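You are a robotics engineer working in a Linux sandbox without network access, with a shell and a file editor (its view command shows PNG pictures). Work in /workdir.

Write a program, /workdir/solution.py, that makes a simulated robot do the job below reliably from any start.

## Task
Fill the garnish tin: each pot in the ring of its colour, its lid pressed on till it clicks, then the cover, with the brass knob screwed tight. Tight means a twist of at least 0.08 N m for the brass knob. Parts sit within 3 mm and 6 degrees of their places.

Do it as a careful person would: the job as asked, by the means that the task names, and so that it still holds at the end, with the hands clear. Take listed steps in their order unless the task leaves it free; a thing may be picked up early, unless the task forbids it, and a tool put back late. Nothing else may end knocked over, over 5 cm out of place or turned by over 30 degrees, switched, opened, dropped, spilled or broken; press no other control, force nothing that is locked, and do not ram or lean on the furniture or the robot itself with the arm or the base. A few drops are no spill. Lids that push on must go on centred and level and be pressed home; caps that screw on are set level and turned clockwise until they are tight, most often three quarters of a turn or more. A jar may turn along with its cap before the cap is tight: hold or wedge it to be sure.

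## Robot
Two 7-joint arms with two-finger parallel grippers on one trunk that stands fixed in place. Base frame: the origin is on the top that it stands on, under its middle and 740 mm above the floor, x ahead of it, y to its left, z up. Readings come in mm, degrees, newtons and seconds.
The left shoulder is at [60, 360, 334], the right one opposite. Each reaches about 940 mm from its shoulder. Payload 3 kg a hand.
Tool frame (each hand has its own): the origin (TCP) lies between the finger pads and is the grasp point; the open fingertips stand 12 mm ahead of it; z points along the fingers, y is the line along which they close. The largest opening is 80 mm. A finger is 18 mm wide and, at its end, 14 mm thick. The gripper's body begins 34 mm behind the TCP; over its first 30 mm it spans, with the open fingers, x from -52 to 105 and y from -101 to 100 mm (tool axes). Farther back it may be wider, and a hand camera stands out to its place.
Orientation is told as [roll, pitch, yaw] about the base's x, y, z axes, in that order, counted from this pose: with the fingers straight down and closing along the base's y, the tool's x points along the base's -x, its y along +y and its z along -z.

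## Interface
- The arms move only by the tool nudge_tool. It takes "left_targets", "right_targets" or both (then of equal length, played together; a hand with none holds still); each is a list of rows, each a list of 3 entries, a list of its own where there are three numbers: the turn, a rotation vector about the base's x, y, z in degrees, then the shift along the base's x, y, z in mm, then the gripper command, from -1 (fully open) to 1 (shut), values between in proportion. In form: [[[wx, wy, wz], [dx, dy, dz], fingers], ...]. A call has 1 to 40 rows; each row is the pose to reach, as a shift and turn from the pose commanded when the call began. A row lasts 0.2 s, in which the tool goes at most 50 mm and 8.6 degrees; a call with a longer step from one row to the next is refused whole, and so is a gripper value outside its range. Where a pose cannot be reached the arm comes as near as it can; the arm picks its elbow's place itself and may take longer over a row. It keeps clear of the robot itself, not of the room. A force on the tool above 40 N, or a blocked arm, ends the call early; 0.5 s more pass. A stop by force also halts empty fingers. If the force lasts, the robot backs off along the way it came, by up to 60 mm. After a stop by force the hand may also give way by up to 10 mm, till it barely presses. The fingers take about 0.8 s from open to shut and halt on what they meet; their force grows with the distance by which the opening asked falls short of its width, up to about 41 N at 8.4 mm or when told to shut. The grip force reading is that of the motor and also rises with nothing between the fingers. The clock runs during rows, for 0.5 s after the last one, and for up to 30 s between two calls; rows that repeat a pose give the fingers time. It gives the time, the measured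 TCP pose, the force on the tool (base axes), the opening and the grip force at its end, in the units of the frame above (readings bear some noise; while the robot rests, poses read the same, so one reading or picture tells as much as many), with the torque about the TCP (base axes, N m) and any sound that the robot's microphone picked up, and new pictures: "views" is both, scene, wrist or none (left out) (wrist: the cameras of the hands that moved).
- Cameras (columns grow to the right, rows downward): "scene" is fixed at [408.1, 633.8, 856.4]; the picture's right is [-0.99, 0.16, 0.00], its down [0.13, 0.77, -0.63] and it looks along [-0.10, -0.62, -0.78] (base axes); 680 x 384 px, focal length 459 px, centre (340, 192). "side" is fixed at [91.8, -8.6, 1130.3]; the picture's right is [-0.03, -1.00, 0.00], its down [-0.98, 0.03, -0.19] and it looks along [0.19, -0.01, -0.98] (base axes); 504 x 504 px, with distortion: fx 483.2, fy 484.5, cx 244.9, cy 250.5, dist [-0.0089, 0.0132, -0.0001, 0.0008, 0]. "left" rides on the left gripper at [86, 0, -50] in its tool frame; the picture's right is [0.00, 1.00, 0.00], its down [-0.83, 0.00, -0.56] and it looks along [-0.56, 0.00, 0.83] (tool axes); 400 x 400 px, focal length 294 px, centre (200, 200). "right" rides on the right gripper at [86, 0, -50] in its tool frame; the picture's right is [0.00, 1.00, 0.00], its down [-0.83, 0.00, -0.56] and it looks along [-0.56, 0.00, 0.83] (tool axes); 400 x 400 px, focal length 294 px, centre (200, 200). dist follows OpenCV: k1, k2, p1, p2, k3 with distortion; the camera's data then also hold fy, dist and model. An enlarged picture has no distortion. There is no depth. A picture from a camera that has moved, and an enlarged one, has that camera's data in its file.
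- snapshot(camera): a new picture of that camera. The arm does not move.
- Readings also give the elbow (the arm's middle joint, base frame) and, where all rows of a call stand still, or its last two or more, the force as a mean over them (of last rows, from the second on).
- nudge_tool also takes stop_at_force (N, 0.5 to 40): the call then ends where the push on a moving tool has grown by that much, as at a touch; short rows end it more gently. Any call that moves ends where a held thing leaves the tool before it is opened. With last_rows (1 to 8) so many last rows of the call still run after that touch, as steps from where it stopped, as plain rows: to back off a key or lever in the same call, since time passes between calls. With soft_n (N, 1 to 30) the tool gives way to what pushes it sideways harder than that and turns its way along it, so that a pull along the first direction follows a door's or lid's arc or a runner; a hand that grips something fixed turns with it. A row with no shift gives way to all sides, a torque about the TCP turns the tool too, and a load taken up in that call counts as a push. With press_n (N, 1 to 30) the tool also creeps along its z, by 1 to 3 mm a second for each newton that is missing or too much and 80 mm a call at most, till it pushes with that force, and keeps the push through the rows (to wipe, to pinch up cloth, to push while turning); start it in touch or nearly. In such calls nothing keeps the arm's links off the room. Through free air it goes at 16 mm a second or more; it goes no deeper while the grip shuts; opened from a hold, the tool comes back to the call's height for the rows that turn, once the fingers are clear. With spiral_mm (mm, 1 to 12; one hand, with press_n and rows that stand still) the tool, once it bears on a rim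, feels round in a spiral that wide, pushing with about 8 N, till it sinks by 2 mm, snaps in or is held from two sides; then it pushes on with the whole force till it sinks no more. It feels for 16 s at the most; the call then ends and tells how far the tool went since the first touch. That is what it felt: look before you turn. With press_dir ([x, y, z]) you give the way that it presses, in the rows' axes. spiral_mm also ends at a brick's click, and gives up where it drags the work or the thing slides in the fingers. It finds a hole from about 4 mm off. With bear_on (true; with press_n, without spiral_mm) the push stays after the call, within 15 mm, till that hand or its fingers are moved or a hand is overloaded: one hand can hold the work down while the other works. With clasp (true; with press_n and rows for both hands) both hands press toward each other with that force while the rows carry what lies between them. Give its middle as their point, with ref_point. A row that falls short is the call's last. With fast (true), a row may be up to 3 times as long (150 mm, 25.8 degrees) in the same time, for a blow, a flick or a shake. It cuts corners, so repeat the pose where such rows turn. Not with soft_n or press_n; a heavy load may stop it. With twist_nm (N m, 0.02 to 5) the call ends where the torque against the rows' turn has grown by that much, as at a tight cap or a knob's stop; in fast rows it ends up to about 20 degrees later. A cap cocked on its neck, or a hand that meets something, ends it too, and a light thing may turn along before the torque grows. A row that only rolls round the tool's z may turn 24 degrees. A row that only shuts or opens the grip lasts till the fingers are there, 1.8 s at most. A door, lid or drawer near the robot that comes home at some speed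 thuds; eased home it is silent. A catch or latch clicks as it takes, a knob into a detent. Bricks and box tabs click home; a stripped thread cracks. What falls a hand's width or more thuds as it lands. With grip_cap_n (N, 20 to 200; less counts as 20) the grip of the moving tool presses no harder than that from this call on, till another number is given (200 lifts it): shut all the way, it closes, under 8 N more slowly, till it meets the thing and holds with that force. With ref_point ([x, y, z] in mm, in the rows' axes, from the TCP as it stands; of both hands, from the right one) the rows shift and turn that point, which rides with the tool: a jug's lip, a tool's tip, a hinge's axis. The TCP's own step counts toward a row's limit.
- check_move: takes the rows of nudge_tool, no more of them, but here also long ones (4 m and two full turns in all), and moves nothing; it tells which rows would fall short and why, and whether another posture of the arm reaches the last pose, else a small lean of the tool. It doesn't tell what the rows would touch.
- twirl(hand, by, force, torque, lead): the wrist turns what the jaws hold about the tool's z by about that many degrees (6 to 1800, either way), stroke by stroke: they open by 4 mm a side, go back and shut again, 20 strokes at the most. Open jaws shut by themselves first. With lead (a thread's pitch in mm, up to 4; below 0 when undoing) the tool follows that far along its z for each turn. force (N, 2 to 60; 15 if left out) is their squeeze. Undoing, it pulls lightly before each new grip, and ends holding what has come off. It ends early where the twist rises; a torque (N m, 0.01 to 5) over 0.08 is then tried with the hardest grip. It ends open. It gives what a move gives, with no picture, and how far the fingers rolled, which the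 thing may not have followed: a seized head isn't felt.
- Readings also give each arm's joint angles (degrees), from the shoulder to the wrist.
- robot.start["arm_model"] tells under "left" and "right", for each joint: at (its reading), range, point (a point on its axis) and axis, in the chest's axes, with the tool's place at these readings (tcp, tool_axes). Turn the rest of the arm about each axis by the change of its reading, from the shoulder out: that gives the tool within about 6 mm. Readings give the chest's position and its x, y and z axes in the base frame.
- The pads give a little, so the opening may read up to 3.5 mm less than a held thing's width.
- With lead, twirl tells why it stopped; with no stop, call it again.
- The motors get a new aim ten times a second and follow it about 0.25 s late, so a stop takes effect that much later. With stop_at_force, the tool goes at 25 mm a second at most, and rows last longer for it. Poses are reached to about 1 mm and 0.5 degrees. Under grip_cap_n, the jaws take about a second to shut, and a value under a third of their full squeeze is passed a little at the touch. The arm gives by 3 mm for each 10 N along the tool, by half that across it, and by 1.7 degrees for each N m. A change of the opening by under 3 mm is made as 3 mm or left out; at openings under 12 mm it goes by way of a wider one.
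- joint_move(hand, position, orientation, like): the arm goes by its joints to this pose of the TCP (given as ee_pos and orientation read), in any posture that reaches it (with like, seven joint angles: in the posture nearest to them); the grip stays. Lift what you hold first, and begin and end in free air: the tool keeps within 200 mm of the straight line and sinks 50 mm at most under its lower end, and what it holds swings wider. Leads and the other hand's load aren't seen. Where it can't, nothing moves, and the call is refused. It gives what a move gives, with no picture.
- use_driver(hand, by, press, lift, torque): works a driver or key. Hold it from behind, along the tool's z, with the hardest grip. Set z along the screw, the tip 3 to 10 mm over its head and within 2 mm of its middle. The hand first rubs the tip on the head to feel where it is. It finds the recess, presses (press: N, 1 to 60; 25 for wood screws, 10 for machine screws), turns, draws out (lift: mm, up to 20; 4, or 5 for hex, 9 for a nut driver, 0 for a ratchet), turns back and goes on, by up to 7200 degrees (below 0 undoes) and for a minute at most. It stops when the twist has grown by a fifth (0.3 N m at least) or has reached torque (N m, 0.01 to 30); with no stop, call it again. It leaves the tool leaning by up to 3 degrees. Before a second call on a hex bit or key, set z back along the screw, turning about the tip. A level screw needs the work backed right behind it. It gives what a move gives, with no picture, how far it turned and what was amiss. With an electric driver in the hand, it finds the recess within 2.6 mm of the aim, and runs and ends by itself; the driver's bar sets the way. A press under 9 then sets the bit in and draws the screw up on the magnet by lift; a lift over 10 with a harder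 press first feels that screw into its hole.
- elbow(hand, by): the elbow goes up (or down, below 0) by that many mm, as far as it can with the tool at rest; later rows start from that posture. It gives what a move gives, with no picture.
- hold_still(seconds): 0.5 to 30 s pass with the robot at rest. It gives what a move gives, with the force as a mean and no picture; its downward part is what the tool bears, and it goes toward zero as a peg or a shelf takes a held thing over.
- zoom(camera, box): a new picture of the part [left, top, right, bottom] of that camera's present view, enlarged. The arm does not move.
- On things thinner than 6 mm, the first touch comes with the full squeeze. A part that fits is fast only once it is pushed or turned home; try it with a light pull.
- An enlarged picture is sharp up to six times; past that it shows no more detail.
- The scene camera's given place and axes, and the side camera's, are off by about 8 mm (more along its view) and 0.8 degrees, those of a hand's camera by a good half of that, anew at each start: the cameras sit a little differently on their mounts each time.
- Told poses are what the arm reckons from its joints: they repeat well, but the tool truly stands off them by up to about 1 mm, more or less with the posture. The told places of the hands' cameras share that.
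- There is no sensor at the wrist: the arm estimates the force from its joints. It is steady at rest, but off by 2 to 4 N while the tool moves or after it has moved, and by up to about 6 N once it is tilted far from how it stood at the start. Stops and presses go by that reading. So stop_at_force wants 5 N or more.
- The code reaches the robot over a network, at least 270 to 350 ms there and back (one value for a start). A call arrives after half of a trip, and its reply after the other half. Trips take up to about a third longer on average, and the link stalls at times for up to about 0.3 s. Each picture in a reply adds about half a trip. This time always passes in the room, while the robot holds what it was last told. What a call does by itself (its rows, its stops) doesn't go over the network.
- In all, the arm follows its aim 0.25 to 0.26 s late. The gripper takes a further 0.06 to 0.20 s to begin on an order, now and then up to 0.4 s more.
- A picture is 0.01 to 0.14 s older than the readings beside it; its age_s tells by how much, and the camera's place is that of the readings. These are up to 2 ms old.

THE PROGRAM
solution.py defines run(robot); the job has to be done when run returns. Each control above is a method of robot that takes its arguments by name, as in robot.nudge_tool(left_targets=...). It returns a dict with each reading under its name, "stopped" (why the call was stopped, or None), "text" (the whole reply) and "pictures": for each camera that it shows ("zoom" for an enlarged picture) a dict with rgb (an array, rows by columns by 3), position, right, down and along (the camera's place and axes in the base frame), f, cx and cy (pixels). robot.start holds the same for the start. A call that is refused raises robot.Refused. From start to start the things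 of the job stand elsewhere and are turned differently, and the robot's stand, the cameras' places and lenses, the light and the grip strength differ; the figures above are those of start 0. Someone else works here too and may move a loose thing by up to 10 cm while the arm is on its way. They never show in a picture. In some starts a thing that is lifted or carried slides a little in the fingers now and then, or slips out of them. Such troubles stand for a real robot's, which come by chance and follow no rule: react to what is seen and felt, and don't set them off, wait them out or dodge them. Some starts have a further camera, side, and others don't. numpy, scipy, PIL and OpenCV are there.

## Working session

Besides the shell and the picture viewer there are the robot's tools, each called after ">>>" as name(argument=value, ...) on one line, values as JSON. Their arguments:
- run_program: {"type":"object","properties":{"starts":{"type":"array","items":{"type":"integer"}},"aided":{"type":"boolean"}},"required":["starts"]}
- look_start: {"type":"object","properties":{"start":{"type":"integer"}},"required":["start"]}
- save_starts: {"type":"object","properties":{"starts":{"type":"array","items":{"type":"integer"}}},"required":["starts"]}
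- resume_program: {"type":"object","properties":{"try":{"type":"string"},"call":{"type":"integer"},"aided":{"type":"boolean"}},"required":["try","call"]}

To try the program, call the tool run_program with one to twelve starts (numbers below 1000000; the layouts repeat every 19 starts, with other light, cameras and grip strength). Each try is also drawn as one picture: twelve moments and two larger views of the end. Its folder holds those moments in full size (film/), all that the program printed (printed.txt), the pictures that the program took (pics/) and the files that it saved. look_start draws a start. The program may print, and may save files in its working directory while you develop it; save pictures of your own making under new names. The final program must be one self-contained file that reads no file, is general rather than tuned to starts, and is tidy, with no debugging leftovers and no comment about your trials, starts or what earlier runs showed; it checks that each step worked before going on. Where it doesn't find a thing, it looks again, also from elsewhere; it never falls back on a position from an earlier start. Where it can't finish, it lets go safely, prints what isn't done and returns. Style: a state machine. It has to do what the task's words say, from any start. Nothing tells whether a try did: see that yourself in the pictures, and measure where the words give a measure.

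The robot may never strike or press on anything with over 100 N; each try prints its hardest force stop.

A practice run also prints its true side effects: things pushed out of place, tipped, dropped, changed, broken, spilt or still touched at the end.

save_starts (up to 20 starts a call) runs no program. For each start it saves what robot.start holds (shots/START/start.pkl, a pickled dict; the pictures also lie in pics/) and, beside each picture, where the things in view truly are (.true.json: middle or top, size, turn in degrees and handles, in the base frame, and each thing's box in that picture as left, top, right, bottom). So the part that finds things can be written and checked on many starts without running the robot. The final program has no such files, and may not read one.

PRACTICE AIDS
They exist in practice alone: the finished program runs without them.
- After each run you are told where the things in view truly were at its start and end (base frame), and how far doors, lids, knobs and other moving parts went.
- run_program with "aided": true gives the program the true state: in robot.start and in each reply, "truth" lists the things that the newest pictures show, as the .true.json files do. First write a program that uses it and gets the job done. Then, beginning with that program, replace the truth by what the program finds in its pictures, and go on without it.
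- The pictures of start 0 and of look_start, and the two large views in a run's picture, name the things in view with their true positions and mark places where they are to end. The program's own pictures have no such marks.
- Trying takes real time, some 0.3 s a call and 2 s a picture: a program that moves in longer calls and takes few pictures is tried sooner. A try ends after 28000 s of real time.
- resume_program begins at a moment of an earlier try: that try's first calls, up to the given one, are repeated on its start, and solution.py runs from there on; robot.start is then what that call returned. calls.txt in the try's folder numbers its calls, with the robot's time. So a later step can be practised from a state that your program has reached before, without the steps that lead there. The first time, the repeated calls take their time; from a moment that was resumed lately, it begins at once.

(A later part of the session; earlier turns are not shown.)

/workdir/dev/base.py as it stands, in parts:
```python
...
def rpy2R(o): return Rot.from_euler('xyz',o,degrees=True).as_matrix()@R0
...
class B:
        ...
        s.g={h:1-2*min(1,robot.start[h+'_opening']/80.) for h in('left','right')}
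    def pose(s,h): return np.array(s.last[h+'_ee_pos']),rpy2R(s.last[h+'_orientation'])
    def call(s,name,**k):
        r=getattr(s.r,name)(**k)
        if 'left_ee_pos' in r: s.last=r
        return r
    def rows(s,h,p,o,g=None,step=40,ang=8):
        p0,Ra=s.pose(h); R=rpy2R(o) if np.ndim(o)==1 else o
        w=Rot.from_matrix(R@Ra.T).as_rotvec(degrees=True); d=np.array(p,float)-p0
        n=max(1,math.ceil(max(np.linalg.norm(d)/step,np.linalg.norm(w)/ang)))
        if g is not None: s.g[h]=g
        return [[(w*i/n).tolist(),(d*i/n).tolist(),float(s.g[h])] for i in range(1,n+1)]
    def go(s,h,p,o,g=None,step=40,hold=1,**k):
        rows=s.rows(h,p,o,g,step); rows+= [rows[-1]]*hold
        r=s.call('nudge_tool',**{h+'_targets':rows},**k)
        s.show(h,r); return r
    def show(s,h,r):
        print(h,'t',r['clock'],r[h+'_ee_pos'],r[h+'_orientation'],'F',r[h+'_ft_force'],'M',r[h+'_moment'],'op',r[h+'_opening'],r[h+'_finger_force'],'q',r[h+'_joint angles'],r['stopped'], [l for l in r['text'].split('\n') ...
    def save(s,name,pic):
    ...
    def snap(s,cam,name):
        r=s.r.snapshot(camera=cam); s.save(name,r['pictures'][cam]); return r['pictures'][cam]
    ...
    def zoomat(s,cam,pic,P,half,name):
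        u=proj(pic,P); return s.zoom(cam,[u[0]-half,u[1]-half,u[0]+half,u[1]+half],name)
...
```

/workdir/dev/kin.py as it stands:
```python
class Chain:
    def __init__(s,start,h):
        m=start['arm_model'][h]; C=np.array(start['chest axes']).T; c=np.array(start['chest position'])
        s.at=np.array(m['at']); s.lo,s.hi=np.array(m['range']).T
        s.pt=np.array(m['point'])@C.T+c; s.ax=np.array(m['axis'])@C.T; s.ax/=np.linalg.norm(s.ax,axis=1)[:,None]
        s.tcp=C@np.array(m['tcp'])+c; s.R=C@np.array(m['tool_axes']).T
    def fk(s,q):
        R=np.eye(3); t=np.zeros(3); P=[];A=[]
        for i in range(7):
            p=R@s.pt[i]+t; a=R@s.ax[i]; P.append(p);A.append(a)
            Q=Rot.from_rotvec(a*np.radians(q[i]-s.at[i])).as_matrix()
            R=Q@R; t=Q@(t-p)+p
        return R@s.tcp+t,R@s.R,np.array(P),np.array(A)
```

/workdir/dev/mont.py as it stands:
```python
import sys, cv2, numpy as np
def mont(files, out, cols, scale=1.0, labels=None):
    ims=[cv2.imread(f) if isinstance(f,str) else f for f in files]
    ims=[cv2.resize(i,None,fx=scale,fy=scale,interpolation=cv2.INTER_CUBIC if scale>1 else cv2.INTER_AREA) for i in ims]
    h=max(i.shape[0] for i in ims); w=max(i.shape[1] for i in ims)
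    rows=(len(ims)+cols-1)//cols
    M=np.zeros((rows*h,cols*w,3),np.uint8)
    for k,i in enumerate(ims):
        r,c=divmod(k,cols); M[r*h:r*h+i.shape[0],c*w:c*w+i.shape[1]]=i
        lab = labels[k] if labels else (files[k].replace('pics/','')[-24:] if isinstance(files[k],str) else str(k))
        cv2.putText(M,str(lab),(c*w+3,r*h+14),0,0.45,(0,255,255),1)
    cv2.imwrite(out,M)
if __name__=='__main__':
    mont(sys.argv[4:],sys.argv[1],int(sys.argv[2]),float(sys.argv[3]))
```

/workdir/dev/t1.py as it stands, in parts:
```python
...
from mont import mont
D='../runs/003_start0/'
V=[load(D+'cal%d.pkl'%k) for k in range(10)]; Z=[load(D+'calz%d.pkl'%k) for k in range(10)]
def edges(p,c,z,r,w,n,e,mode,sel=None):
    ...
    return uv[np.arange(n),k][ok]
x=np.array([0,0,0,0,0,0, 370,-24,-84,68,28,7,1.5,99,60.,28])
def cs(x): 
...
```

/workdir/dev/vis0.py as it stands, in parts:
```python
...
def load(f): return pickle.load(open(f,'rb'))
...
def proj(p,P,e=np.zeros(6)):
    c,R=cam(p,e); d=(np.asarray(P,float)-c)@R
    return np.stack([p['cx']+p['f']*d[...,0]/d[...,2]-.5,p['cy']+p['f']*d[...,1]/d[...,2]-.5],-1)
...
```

View /workdir/view/a.png

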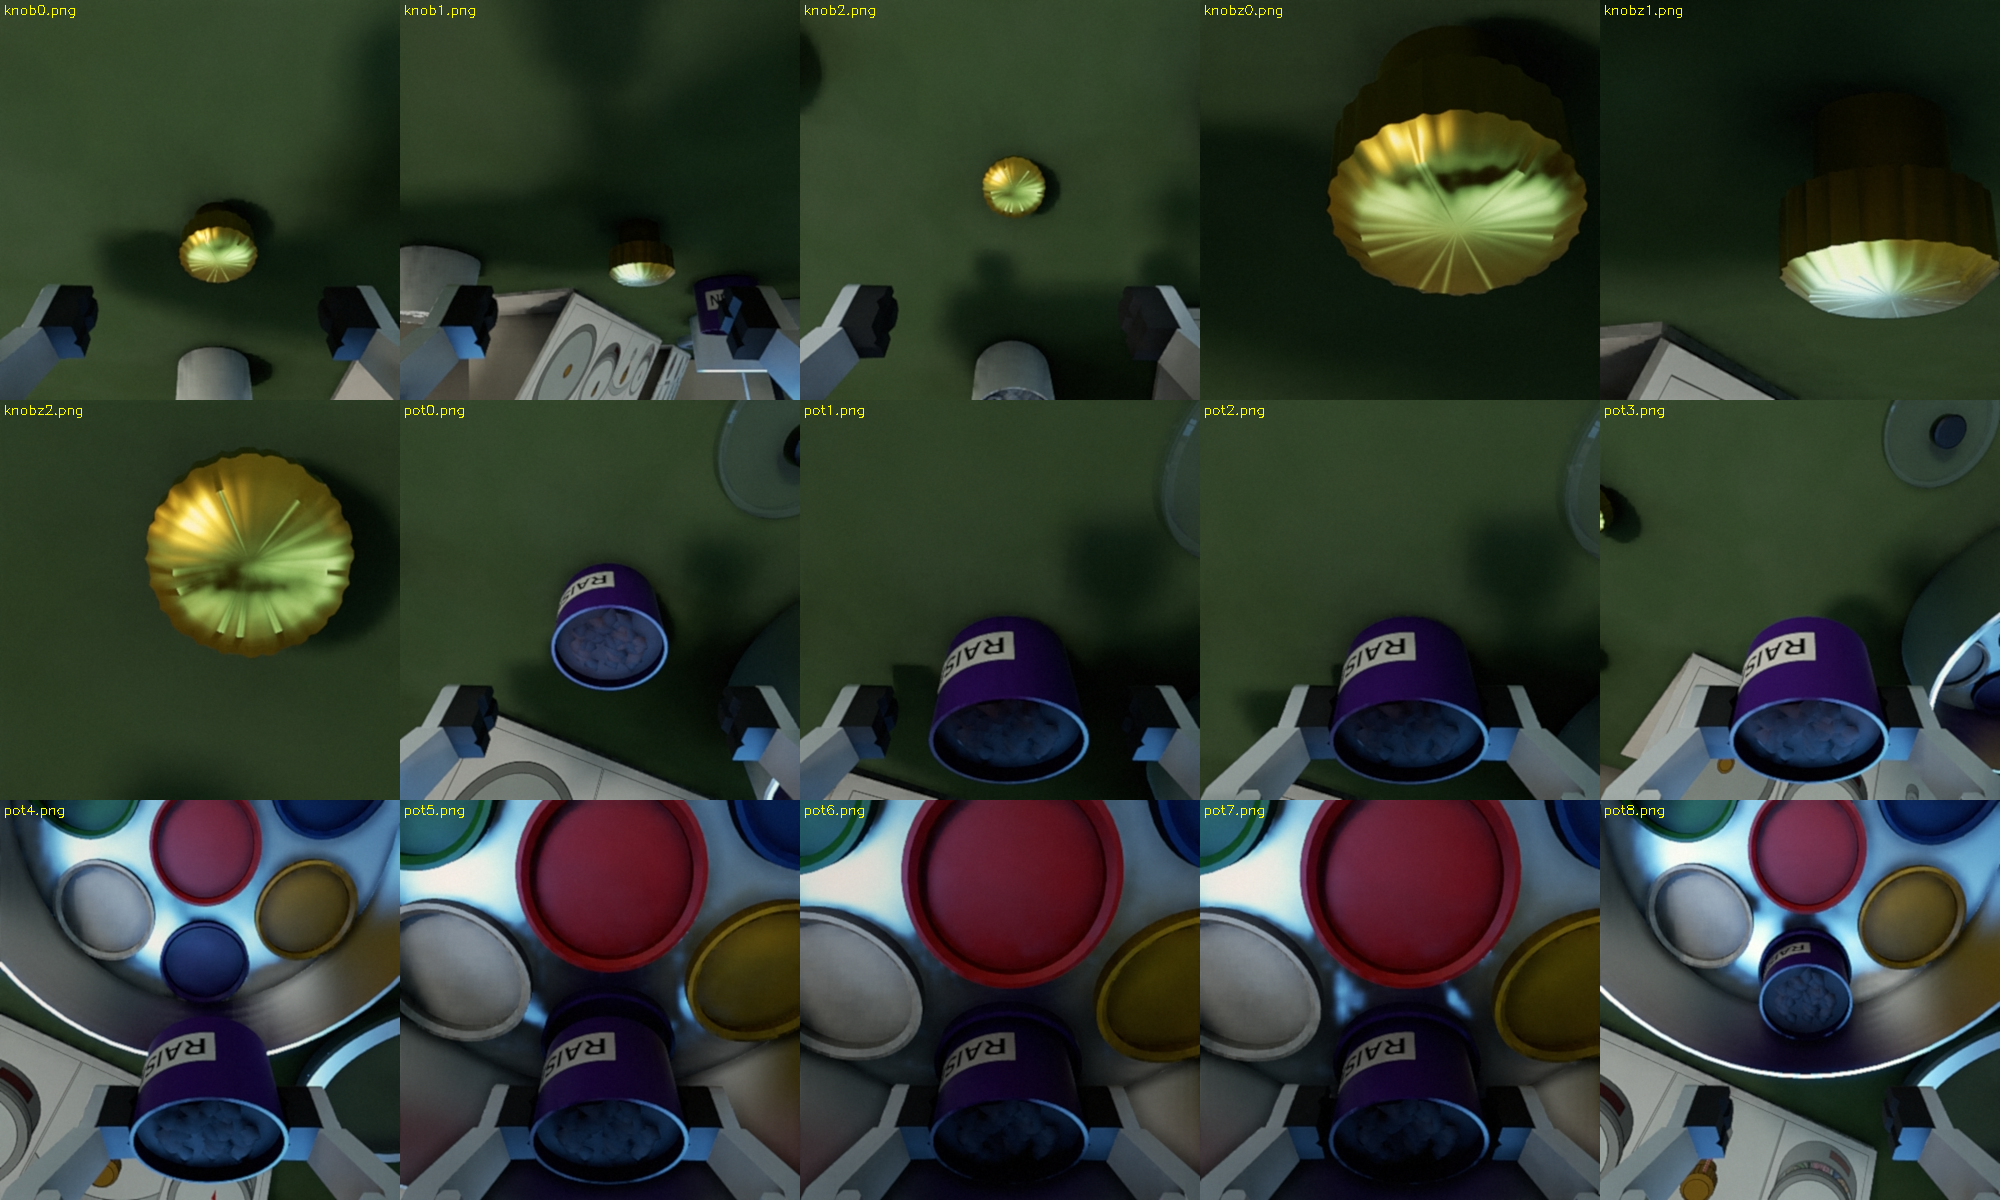

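View /workdir/view/b.png

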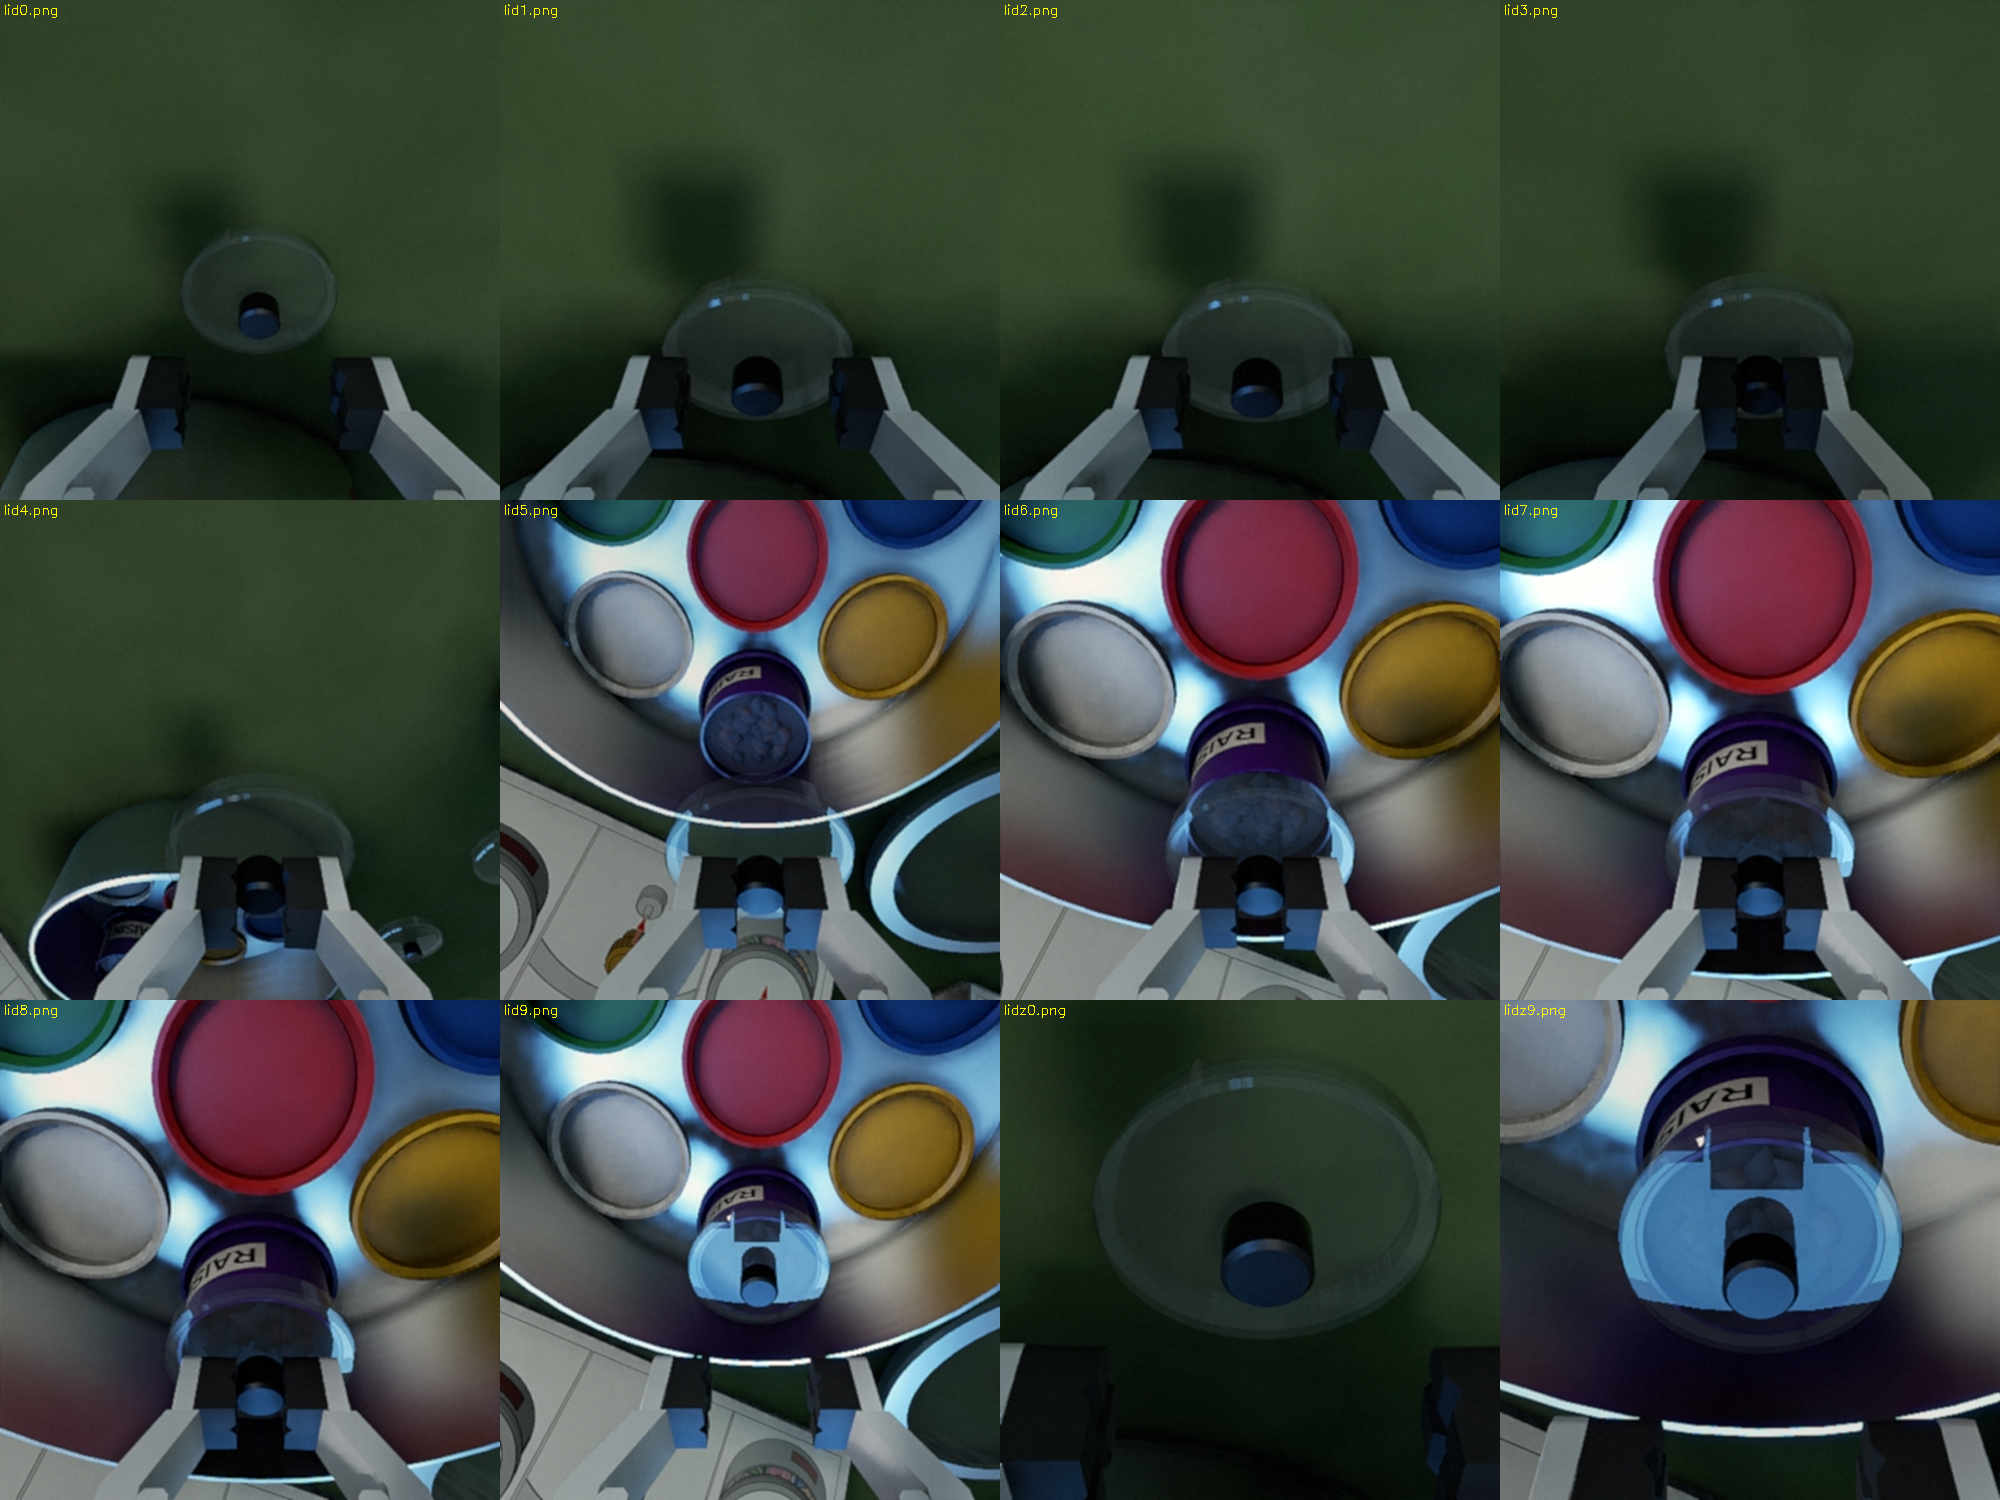

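```bash
cd /workdir/dev; sed -e "s#003_start0#004_start0#; s#range(10)#range(4)#g; s#e_left0#e_right0#; s#66,28,7#66,28,7#; s#68,28,7,1.5,99,60.,28#66,28.2,10,4.8,98.6,60.,28.2#" t1.py | sed '/^out=\[\]/,$d' > t2.py; python3 t2.py
cat > t3.py <<'E'
from vis0 import *
from mont import mont
eR=np.load('e_right0.npy')[:6]; eL=np.load('e_left0.npy')[:6]
def draw(p,e,c,circs,s=2):
    im=cv2.resize((255*(p['rgb']/255.)**.6).astype(np.uint8)[...,::-1],None,fx=s,fy=s,interpolation=cv2.INTER_CUBIC)
    a=np.linspace(0,2*np.pi,48)
    for z,r in circs:
        uv=proj(p,np.stack([c[0]+r*np.cos(a),c[1]+r*np.sin(a),z+0*a],-1),e)
        for u in uv: cv2.circle(im,(int((u[0]+.5)*s),int((u[1]+.5)*s)),1,(0,0,255),-1)
    return im
D='../runs/004_start0/'; D2='../runs/002_start0/'
K=[load(D+'knobz%d.pkl'%k) for k in range(3)]+[load(D2+'knob1.pkl')]
# triangulate the dome's tip
tips=[(256,228),(296,297),(250,162),(246,234)]
def res(x): return np.concatenate([proj(p,x,eR)-np.array(t) for p,t in zip(K,tips)])
s=least_squares(res,[474,-325,20]); print(s.x,s.fun)
c=s.x
out=[draw(p,eR,c,[(0,10),(10,15),(20,15)]) for p in K]
out.append(draw(load(D2+'cover1.pkl'),eL,[416,239],[(14,10),(24,10),(36,2.5)]))
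out.append(draw(load(D+'lidz0.pkl'),eR,[327,-190],[(9.5,27.3),(9.5,6.5),(20,6)]))
mont(out,'../view/a.png',3,.8)
E
python3 t3.py
```

```text
[-1.7000e+00  1.8100e+00 -4.0200e+00 -1.1000e-01 -5.3000e-01  4.9000e-01
  3.6998e+02 -2.4540e+01 -8.4920e+01  6.6210e+01  2.8330e+01  9.6500e+00
  4.1400e+00  9.8150e+01  6.0000e+01  2.8080e+01] 0.22534995195534435
[-1.4100e+00  1.8000e+00 -4.1400e+00 -1.6000e-01 -6.2000e-01  7.0000e-02
  3.6999e+02 -2.4640e+01 -8.4520e+01  6.5970e+01  2.8060e+01  1.0200e+01
  4.7400e+00  9.8110e+01  6.0000e+01  2.8200e+01] 0.13216227343060183
[-1.4100e+00  1.8100e+00 -4.2200e+00 -1.6000e-01 -6.2000e-01  1.2000e-01
  3.6999e+02 -2.4650e+01 -8.4580e+01  6.6010e+01  2.8080e+01  1.0160e+01
  4.7600e+00  9.8150e+01  6.0000e+01  2.8230e+01] 0.11008022486002744
[-1.4000e+00  1.7900e+00 -4.2200e+00 -1.6000e-01 -6.2000e-01  1.0000e-01
  3.6998e+02 -2.4650e+01 -8.4570e+01  6.6000e+01  2.8100e+01  1.0090e+01
  4.7700e+00  9.8150e+01  6.0000e+01  2.8240e+01] 0.1052257230929623
[-1.4200e+00  1.7800e+00 -4.1900e+00 -1.7000e-01 -6.2000e-01  8.0000e-02
  3.6998e+02 -2.4650e+01 -8.4540e+01  6.5970e+01  2.8100e+01  1.0090e+01
  4.8200e+00  9.8140e+01  6.0000e+01  2.8240e+01] 0.10383198040311115
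rim 0.19252098846553878
far 0.09635357719419346
near 0.10344897161432698
[ 465.62946805 -321.33279353   26.54846306] [ 1.20374607  0.60157632 -4.22188406  1.66219091 -0.95574452 -3.75023575
  0.02544851 -2.06208812]
```

View /workdir/view/a.png

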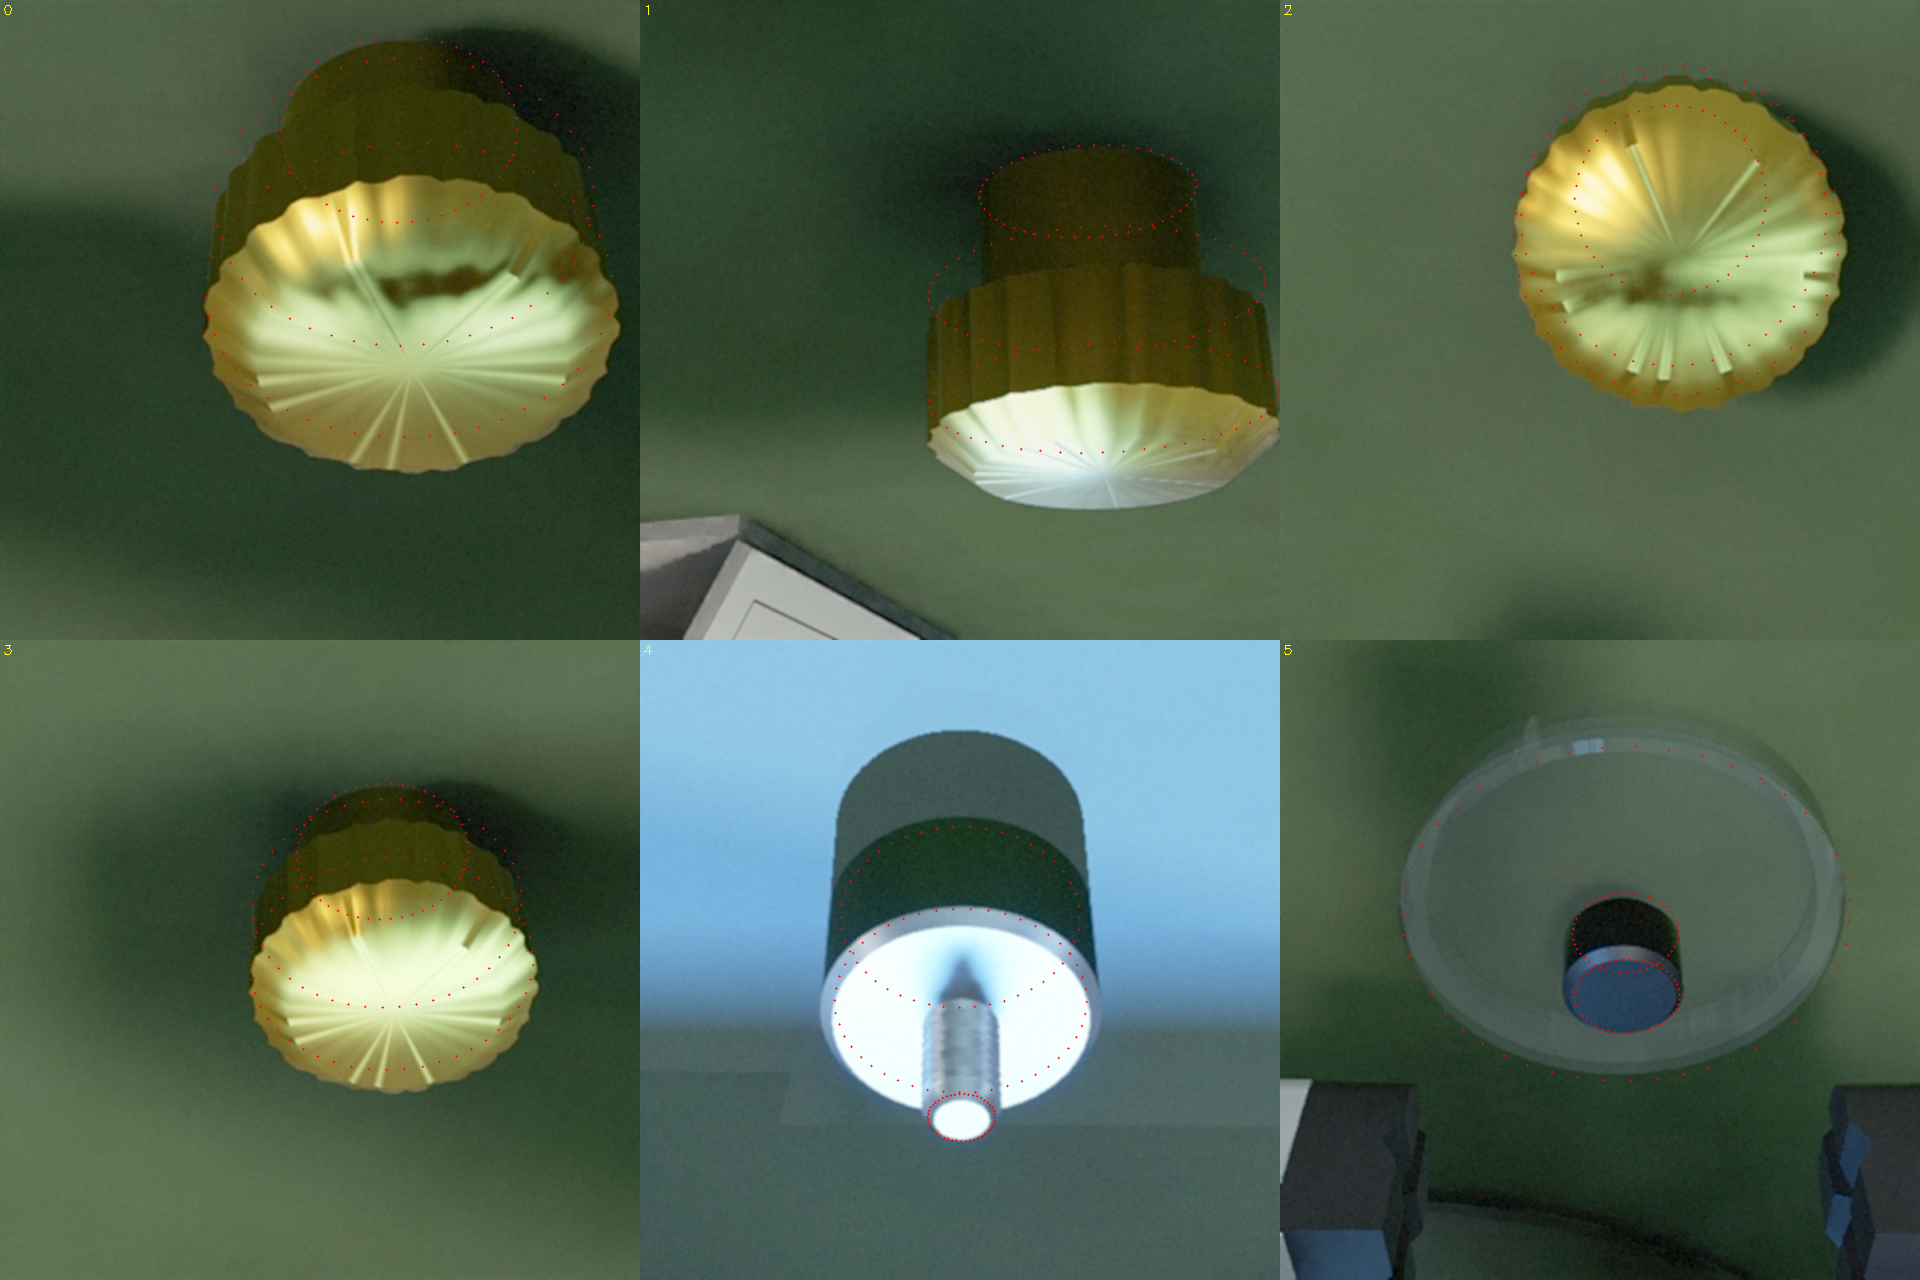

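```bash
cd /workdir; python3 - <<'E'
s=open('dev/base.py').read()
s=s.replace("""    def pose(s,h):""","""        s.cmd={h:s.pose(h) for h in('left','right')}
    def pose(s,h):""")
s=s.replace("p0,Ra=s.pose(h); R=","p0,Ra=s.cmd[h]; R=")
s=s.replace("""        s.show(h,r); return r""","""        s.cmd[h]=s.pose(h) if (r['stopped'] or 'press_n' in k or 'out of reach' in r['text']) else (np.array(p,float),rpy2R(o) if np.ndim(o)==1 else o)
        s.show(h,r); return r
    def do(s,h,name,**k):
        r=s.call(name,**k); s.cmd[h]=s.pose(h); s.show(h,r); return r""")
s=s.replace("if not l.startswith(('left_','right_','chest','clock'))","if not l.startswith(('left_','right_','chest','clock','left joints','right joints','stopped in'))")
open('dev/base.py','w').write(s)
E
cat dev/base.py dev/kin.py > solution.py; cat >> solution.py <<'E'
def run(robot):
    b=B(robot); h='left'
    def tr(n): print([ (t['name'],t['centre'],t['yaw'],t['tilt'],t['foot_top_z']) for t in b.last.get('truth',[]) if n in t['name']])
    pc=robot.start['pictures']['scene']
    C=np.array([416,239,0.]); T=np.array([369.7,-24.2,0])
    b.go(h,C+[0,0,200],[0,0,0],g=0)
    b.go(h,C+[0,0,45],[0,0,0],hold=2); b.snap(h,'cov0')
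    b.go(h,C+[0,0,20],[0,0,0],step=1.5,stop_at_force=6)
    b.go(h,b.pose(h)[0]+[0,0,1],[0,0,0])
    b.go(h,b.cmd[h][0],[0,0,0],g=1,hold=6); b.snap(h,'cov1')
    b.go(h,C+[0,0,110],[0,0,0],step=15,hold=3); b.snap(h,'cov2'); tr('tin')
    b.zoomat('scene',pc,C+[0,0,90],75,'covs')
    b.go(h,T+[0,0,110],[0,0,0],step=25,hold=3); b.snap(h,'cov3'); tr('tin')
    b.go(h,T+[0,0,92],[0,0,0],step=25,hold=3); b.snap(h,'cov4'); tr('tin')
    b.go(h,T+[0,0,65],[0,0,0],step=1.5,stop_at_force=8); b.snap(h,'cov5'); tr('tin')
    b.go(h,b.pose(h)[0],[0,0,0],hold=8,press_n=15); tr('tin')
    b.go(h,b.pose(h)[0]+[0,0,1],[0,0,0],hold=2)
    b.go(h,b.cmd[h][0],[0,0,0],g=0,hold=4)
    b.go(h,T+[0,0,200],[0,0,0]); b.snap(h,'cov6'); tr('tin')
    b.go(h,[450,300,250],[0,0,0])
    h='right'; K=np.array([465.6,-321.3,0])
    b.go(h,K+[0,0,200],[0,0,0],g=-0.3)
    b.go(h,K+[0,0,20],[0,0,0],step=25,hold=2)
    b.go(h,K+[0,0,20],[0,0,0],g=1,hold=6); b.snap(h,'kn0')
    b.go(h,K+[0,0,140],[0,0,0]); b.snap(h,'kn1')
    b.go(h,T+[0,0,140],[0,0,60]); p=b.snap(h,'kn2'); tr('tin')
    b.go(h,T+[0,0,112],[0,0,60],hold=2); p=b.snap(h,'kn3')
    b.go(h,T+[0,0,88],[0,0,60],step=1,stop_at_force=5); p=b.snap(h,'kn4'); tr('tin')
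    for i in range(3):
        b.go(h,b.pose(h)[0],[0,0,60-40*(i+1)],hold=1,press_n=6,twist_nm=0.3); tr('cover')
    b.snap(h,'kn5')
    for i in range(3):
        r=b.do(h,'twirl',hand=h,by=720,lead=1.0,force=20,torque=0.15); print(r['text']); b.snap(h,'tw%d'%i); tr('tin')
    b.go(h,T+[0,0,140],b.pose(h)[1],g=-0.5); p=b.snap(h,'kn6')
    b.zoomat('scene',pc,T+[0,0,80],25,'kns')
E
```

```text
(no output)
```

>>> run_program(starts=[0], aided=true)

```text
start 0: the program ran to its end; ended at 223 s after 47 calls; force stops 0; side effects: none; picture: runs/005_start0/film.png
truly, at the start (base frame, mm): garnish tin middle [370.0, -24.0, 30.0], turned -84.0 degrees; candied fruit pot middle [200.0, -331.0, 18.0], turned 74.0 degrees; pistachio pot middle [180.0, -202.0, 18.0], turned -16.0 degrees; coconut pot middle [593.0, -320.0, 18.0], turned 115.0 degrees; raisin pot middle [426.0, -200.0, 18.0], turned -10.0 degrees; cashew pot middle [399.0, -459.0, 18.0], turned 53.0 degrees; almond pot middle [291.0, -342.0, 18.0], turned 64.0 degrees; rose petal pot middle [71.0, -230.0, 18.0], turned -11.0 degrees; tin cover middle [416.0, 239.0, 18.0], turned -91.0 degrees; pot lid middle [222.0, 328.0, 10.0], turned -170.0 degrees; pot lid middle [256.0, 141.0, 10.0], turned -117.0 degrees; pot lid middle [97.0, 184.0, 10.0], turned 48.0 degrees; pot lid middle [197.0, 36.0, 10.0], turned -116.0 degrees; pot lid middle [149.0, -71.0, 10.0], turned -149.0 degrees; pot lid middle [327.0, -190.0, 10.0], turned 84.0 degrees; pot lid middle [245.0, -426.0, 10.0], turned -108.0 degrees
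truly, at the end (base frame, mm): garnish tin middle [370.0, -24.0, 30.0], turned -84.0 degrees; candied fruit pot middle [200.0, -331.0, 18.0], turned 74.0 degrees; pistachio pot middle [180.0, -202.0, 18.0], turned -16.0 degrees; coconut pot middle [593.0, -320.0, 18.0], turned 115.0 degrees; raisin pot middle [426.0, -200.0, 18.0], turned -10.0 degrees; cashew pot middle [399.0, -459.0, 18.0], turned 53.0 degrees; almond pot middle [291.0, -342.0, 18.0], turned 64.0 degrees; rose petal pot middle [71.0, -230.0, 18.0], turned -11.0 degrees; tin cover middle [370.0, -23.0, 68.0], turned 150.0 degrees; pot lid middle [222.0, 328.0, 10.0], turned -170.0 degrees; pot lid middle [256.0, 141.0, 10.0], turned -117.0 degrees; pot lid middle [97.0, 184.0, 10.0], turned 48.0 degrees; pot lid middle [197.0, 36.0, 10.0], turned -116.0 degrees; pot lid middle [149.0, -71.0, 10.0], turned -149.0 degrees; pot lid middle [327.0, -190.0, 10.0], turned 84.0 degrees; pot lid middle [245.0, -426.0, 10.0], turned -108.0 degrees
0.0
strokes: 6
[('garnish tin', [370.0, -24.0, 30.0], -84.0, 0, [0.0, 60.0]), ('tin cover', [370.0, -24.0, 68.0], -98.0, 0, [50.0, 86.0])]
right t 168.0 [371.0, -23.8, 97.0] [-0.4, 0.8, -60.8] F [-0.1, -0.6, 0.3] M [0.19, -0.05, 0.09] op 44.4 0.0 q [43.1, 11.9, 3.8, 145.3, 0.2, 23.0, 107.4] None ['fingers rolled: 720.0', 'strokes: 5']
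clock: 168.0
left_ee_pos: [449.2, 300.8, 244.1]
left_orientation: [-0.1, -0.1, -0.1]
left_ft_force: [0.0, 0.7, 0.6]
left_mean force: [0.0, 0.63, 0.64]
left_moment: [-0.12, 0.03, 0.15]
left_opening: 40.5
left_finger_force: 0.0
left_joint angles: [16.2, -19.6, -7.8, 153.6, -3.6, 45.8, 11.3]
left_elbow: [35.1, 379.0, 659.0]
right_ee_pos: [371.0, -23.8, 97.0]
right_orientation: [-0.4, 0.8, -60.8]
right_ft_force: [-0.1, -0.6, 0.3]
right_mean force: [-0.31, -0.56, 0.16]
right_moment: [0.19, -0.05, 0.09]
right_opening: 44.4
right_finger_force: 0.0
right_joint angles: [43.1, 11.9, 3.8, 145.3, 0.2, 23.0, 107.4]
right_elbow: [163.1, -256.3, 626.2]
chest position: [0.0, -0.0, 333.9]
chest axes: [[1.0, 0.0, 0.0], [0.0, 1.0, 0.0], [0.0, 0.0, 1.0]]
fingers rolled: 720.0
strokes: 5
[('garnish tin', [370.0, -24.0, 30.0], -84.0, 0, [0.0, 60.0]), ('tin cover', [371.0, -24.0, 68.0], -103.0, 0, [50.0, 86.0])]
right t 219.6 [369.7, -22.5, 95.7] [-0.2, 1.0, -61.1] F [-1.6, 1.2, 0.3] M [0.0, -0.17, -0.04] op 44.4 0.0 q [43.2, 12.1, 3.9, 145.5, 0.7, 22.4, 107.5] None ['fingers rolled: 720.0', 'strokes: 5']
clock: 219.6
left_ee_pos: [449.2, 300.8, 244.1]
left_orientation: [-0.1, -0.1, -0.1]
left_ft_force: [0.0, 0.7, 0.7]
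left_mean force: [-0.08, 0.67, 0.67]
left_moment: [-0.12, 0.03, 0.16]
left_opening: 40.5
left_finger_force: 0.1
left_joint angles: [16.2, -19.6, -7.8, 153.6, -3.6, 45.8, 11.3]
left_elbow: [35.1, 379.0, 659.0]
right_ee_pos: [369.7, -22.5, 95.7]
right_orientation: [-0.2, 1.0, -61.1]
right_ft_force: [-1.6, 1.2, 0.3]
right_mean force: [-1.49, 1.24, 0.27]
right_moment: [0.0, -0.17, -0.04]
right_opening: 44.4
right_finger_force: 0.0
right_joint angles: [43.2, 12.1, 3.9, 145.5, 0.7, 22.4, 107.5]
right_elbow: [163.1, -256.3, 626.2]
chest position: [0.0, -0.0, 333.9]
chest axes: [[1.0, 0.0, 0.0], [0.0, 1.0, 0.0], [0.0, 0.0, 1.0]]
fingers rolled: 720.0
strokes: 5
[('garnish tin', [370.0, -24.0, 30.0], -84.0, 0, [0.0, 60.0]), ('tin cover', [370.0, -23.0, 68.0], 150.0, 0, [50.0, 86.0])]
right t 221.5 [369.4, -24.6, 140.1] [-0.2, 1.0, -61.1] F [0.9, 1.3, -0.2] M [-0.05, 0.03, -0.04] op 60.6 0.0 q [42.8, 4.9, 4.3, 146.0, 1.4, 29.1, 106.9] None []
```

```bash
cd /workdir/runs/005_start0; grep -v "^left_\|^right_\|^chest" printed.txt | cut -c1-520; python3 ../../dev/mont.py ../../view/a.png 5 1 cov?.png kn?.png tw?.png
```

```text
left t 2.3 [415.9, 239.0, 200.1] [0.0, 0.0, -0.2] F [0.5, 0.3, 0.2] M [-0.13, 0.06, 0.0] op 39.9 0.1 q [19.0, -16.8, -0.2, 159.1, -0.1, 37.7, 18.7] None []
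left t 4.3 [415.6, 238.5, 45.1] [0.0, 0.1, -0.2] F [-0.6, 1.0, 0.6] M [-0.11, 0.13, 0.06] op 39.9 0.0 q [18.7, 13.6, 0.1, 158.6, -0.2, 7.8, 18.9] None []
left t 8.7 [416.7, 238.7, 26.0] [0.0, 0.1, -0.2] F [0.1, 1.9, 1.3] M [-0.26, 0.08, 0.08] op 39.9 0.1 q [18.7, 17.9, 0.0, 157.5, -0.3, 4.7, 18.8] stopped in row 15 (left hand): the force on the tool changed by as much as was asked; the commanded pose now lies on the row's line, as far along as the tool got []
left t 9.9 [415.5, 238.9, 26.9] [0.0, 0.0, 0.3] F [-0.1, 1.8, 0.7] M [-0.25, 0.1, 0.07] op 39.9 0.0 q [18.8, 17.7, 0.0, 157.7, -0.1, 4.7, 19.2] None []
left t 12.4 [415.5, 238.9, 26.7] [0.1, 0.1, 0.3] F [-0.7, 2.1, 0.4] M [0.05, 0.04, 0.1] op 21.3 40.8 q [18.9, 17.7, -0.1, 157.6, -0.1, 4.7, 19.2] None []
left t 15.4 [415.2, 238.9, 109.5] [0.0, 0.0, 0.3] F [-0.7, 1.0, -1.8] M [-0.12, 0.09, -0.03] op 21.3 41.0 q [18.7, -0.3, 0.1, 160.7, 0.0, 19.6, 19.2] None []
[('garnish tin', [370.0, -24.0, 30.0], -84.0, 0, [0.0, 60.0]), ('tin cover', [415.0, 239.0, 101.0], -91.0, 0, [83.0, 119.0])]
left t 20.1 [368.5, -24.0, 109.3] [0.0, 0.0, 0.3] F [0.5, 1.5, -2.1] M [-0.2, 0.05, -0.07] op 21.3 41.2 q [37.7, 14.4, 12.7, 138.8, -6.9, 27.3, 56.5] None []
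[('garnish tin', [370.0, -24.0, 30.0], -84.0, 0, [0.0, 60.0]), ('tin cover', [369.0, -24.0, 101.0], -91.0, 0, [83.0, 119.0])]
left t 22.1 [369.4, -23.9, 91.7] [0.0, 0.0, 0.3] F [0.5, 1.5, -1.0] M [-0.19, 0.02, 0.04] op 21.3 40.8 q [38.2, 17.1, 11.9, 138.5, -8.3, 25.0, 57.4] None []
[('garnish tin', [370.0, -24.0, 30.0], -84.0, 0, [0.0, 60.0]), ('tin cover', [369.0, -24.0, 83.0], -91.0, 0, [65.0, 101.0])]
left t 26.2 [369.1, -24.4, 76.4] [0.1, 0.0, 0.4] F [0.2, 1.3, 0.3] M [-0.24, 0.16, -0.02] op 21.3 40.3 q [38.9, 19.5, 11.0, 138.1, -9.5, 23.1, 58.4] stopped in row 13 (left hand): the force on the tool changed by as much as was asked; the commanded pose now lies on the row's line, as far along as the tool got []
[('garnish tin', [370.0, -24.0, 30.0], -84.0, 0, [0.0, 60.0]), ('tin cover', [369.0, -25.0, 68.0], -91.0, 0, [50.0, 86.0])]
left t 29.3 [369.5, -24.9, 76.3] [0.0, -0.1, 0.0] F [-0.6, 1.7, 11.7] M [0.04, 0.17, 0.09] op 21.3 40.9 q [38.9, 19.5, 11.0, 138.0, -9.7, 23.0, 58.1] None []
[('garnish tin', [370.0, -24.0, 30.0], -84.0, 0, [0.0, 60.0]), ('tin cover', [370.0, -25.0, 68.0], -91.0, 0, [50.0, 86.0])]
left t 30.8 [369.5, -24.9, 76.3] [-0.1, -0.1, -0.1] F [0.1, 1.3, 9.2] M [-0.21, 0.19, 0.01] op 21.3 41.2 q [38.8, 19.5, 11.0, 138.1, -9.6, 22.9, 58.1] None []
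left t 33.3 [369.4, -24.7, 76.3] [0.0, -0.1, -0.1] F [0.6, 0.9, 0.3] M [-0.01, 0.08, 0.04] op 40.5 0.0 q [38.8, 19.5, 11.1, 138.1, -9.6, 22.9, 58.0] None []
left t 35.1 [368.7, -23.0, 194.3] [-0.1, -0.1, -0.1] F [-0.8, 0.4, -0.6] M [-0.11, 0.03, 0.0] op 40.5 0.0 q [36.1, 2.6, 15.0, 138.2, -1.2, 39.2, 51.9] None []
[('garnish tin', [370.0, -24.0, 30.0], -84.0, 0, [0.0, 60.0]), ('tin cover', [370.0, -25.0, 68.0], -91.0, 0, [50.0, 86.0])]
left t 38.5 [449.2, 301.3, 244.2] [-0.1, -0.1, 0.0] F [0.0, 0.3, 0.5] M [-0.08, 0.03, 0.1] op 40.5 0.0 q [16.3, -19.6, -8.0, 153.6, -3.6, 45.8, 11.2] None []
right t 40.9 [465.2, -321.3, 199.3] [0.0, 0.0, 0.0] F [0.9, -0.3, -0.1] M [0.14, 0.06, 0.02] op 51.9 0.0 q [3.3, -11.3, 2.3, 153.6, 0.7, 37.6, 4.9] None []
right t 43.7 [465.3, -321.2, 19.4] [0.0, 0.0, 0.0] F [-1.0, -0.5, 0.0] M [0.08, -0.13, -0.01] op 51.9 0.0 q [4.1, 21.4, 0.8, 151.8, -2.5, 6.8, 7.4] None []
right t 46.3 [465.3, -321.2, 19.4] [0.0, 0.0, 0.0] F [-1.2, -0.5, -0.2] M [0.09, -0.15, -0.02] op 28.2 41.0 q [4.1, 21.4, 0.8, 151.8, -2.6, 6.7, 7.4] None []
right t 48.5 [465.3, -321.4, 140.1] [0.0, 0.0, 0.0] F [0.6, -0.8, -0.1] M [0.19, 0.02, 0.0] op 28.2 40.8 q [2.7, -1.8, 2.7, 155.0, 0.2, 26.8, 5.3] None []
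right t 51.8 [369.4, -23.8, 139.4] [-0.2, 0.1, 60.0] F [1.1, 0.1, -0.3] M [0.05, -0.02, -0.03] op 28.2 40.8 q [24.1, 5.4, 22.7, 145.8, -4.6, 29.3, -9.3] None []
[('garnish tin', [370.0, -24.0, 30.0], -84.0, 0, [0.0, 60.0]), ('tin cover', [370.0, -25.0, 68.0], -91.0, 0, [50.0, 86.0])]
right t 53.7 [369.2, -23.7, 111.9] [-0.2, 0.1, 60.0] F [-1.0, -2.1, 0.8] M [0.35, -0.09, 0.11] op 28.2 40.2 q [24.8, 10.1, 21.3, 145.7, -9.0, 25.2, -6.0] None []
right t 57.3 [369.9, -24.4, 103.7] [-0.2, 0.1, 60.0] F [0.8, -2.3, 1.6] M [0.26, 0.06, 0.02] op 28.2 40.7 q [25.1, 11.5, 20.6, 145.5, -10.4, 24.1, -5.1] stopped in row 11 (right hand): the force on the tool changed by as much as was asked; the commanded pose now lies on the row's line, as far along as the tool got []
[('garnish tin', [370.0, -24.0, 30.0], -84.0, 0, [0.0, 60.0]), ('tin cover', [370.0, -25.0, 68.0], -91.0, 0, [50.0, 86.0])]
right t 60.0 [370.5, -23.6, 101.3] [0.1, -0.3, 19.8] F [0.3, -0.8, 4.7] M [-0.1, -0.24, 0.05] op 28.2 41.2 q [31.5, 11.5, 14.6, 145.6, -7.5, 23.1, 33.0] None []
[('tin cover', [371.0, -23.0, 68.0], -92.0, 0, [50.0, 86.0])]
right t 62.0 [370.4, -23.5, 101.1] [0.1, 0.0, -20.0] F [1.6, -0.4, 5.2] M [0.15, -0.12, -0.04] op 28.2 40.9 q [37.7, 11.3, 8.9, 145.6, -4.3, 23.2, 70.4] None []
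[('tin cover', [371.0, -23.0, 68.0], -92.0, 0, [50.0, 86.0])]
right t 64.7 [370.3, -23.6, 101.0] [0.1, 0.0, -59.9] F [-0.6, -2.7, 7.2] M [0.11, 0.19, 0.08] op 27.9 40.9 q [43.9, 11.1, 3.2, 145.6, -1.5, 23.1, 108.3] None []
[('tin cover', [370.0, -24.0, 68.0], -92.0, 0, [50.0, 86.0])]
right t 124.7 [370.8, -24.4, 98.3] [0.6, -1.0, 119.2] F [1.2, -0.1, 0.1] M [0.16, 0.17, -0.06] op 44.4 0.1 q [12.5, 13.9, 31.8, 145.1, -15.3, 24.1, -61.5] None ['fingers rolled: 720.0', 'strokes: 6']
clock: 124.7
fingers rolled: 720.0
strokes: 6
[('garnish tin', [370.0, -24.0, 30.0], -84.0, 0, [0.0, 60.0]), ('tin cover', [370.0, -24.0, 68.0], -98.0, 0, [50.0, 86.0])]
right t 168.0 [371.0, -23.8, 97.0] [-0.4, 0.8, -60.8] F [-0.1, -0.6, 0.3] M [0.19, -0.05, 0.09] op 44.4 0.0 q [43.1, 11.9, 3.8, 145.3, 0.2, 23.0, 107.4] None ['fingers rolled: 720.0', 'strokes: 5']
clock: 168.0
fingers rolled: 720.0
strokes: 5
[('garnish tin', [370.0, -24.0, 30.0], -84.0, 0, [0.0, 60.0]), ('tin cover', [371.0, -24.0, 68.0], -103.0, 0, [50.0, 86.0])]
right t 219.6 [369.7, -22.5, 95.7] [-0.2, 1.0, -61.1] F [-1.6, 1.2, 0.3] M [0.0, -0.17, -0.04] op 44.4 0.0 q [43.2, 12.1, 3.9, 145.5, 0.7, 22.4, 107.5] None ['fingers rolled: 720.0', 'strokes: 5']
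clock: 219.6
fingers rolled: 720.0
strokes: 5
[('garnish tin', [370.0, -24.0, 30.0], -84.0, 0, [0.0, 60.0]), ('tin cover', [370.0, -23.0, 68.0], 150.0, 0, [50.0, 86.0])]
right t 221.5 [369.4, -24.6, 140.1] [-0.2, 1.0, -61.1] F [0.9, 1.3, -0.2] M [-0.05, 0.03, -0.04] op 60.6 0.0 q [42.8, 4.9, 4.3, 146.0, 1.4, 29.1, 106.9] None []
```

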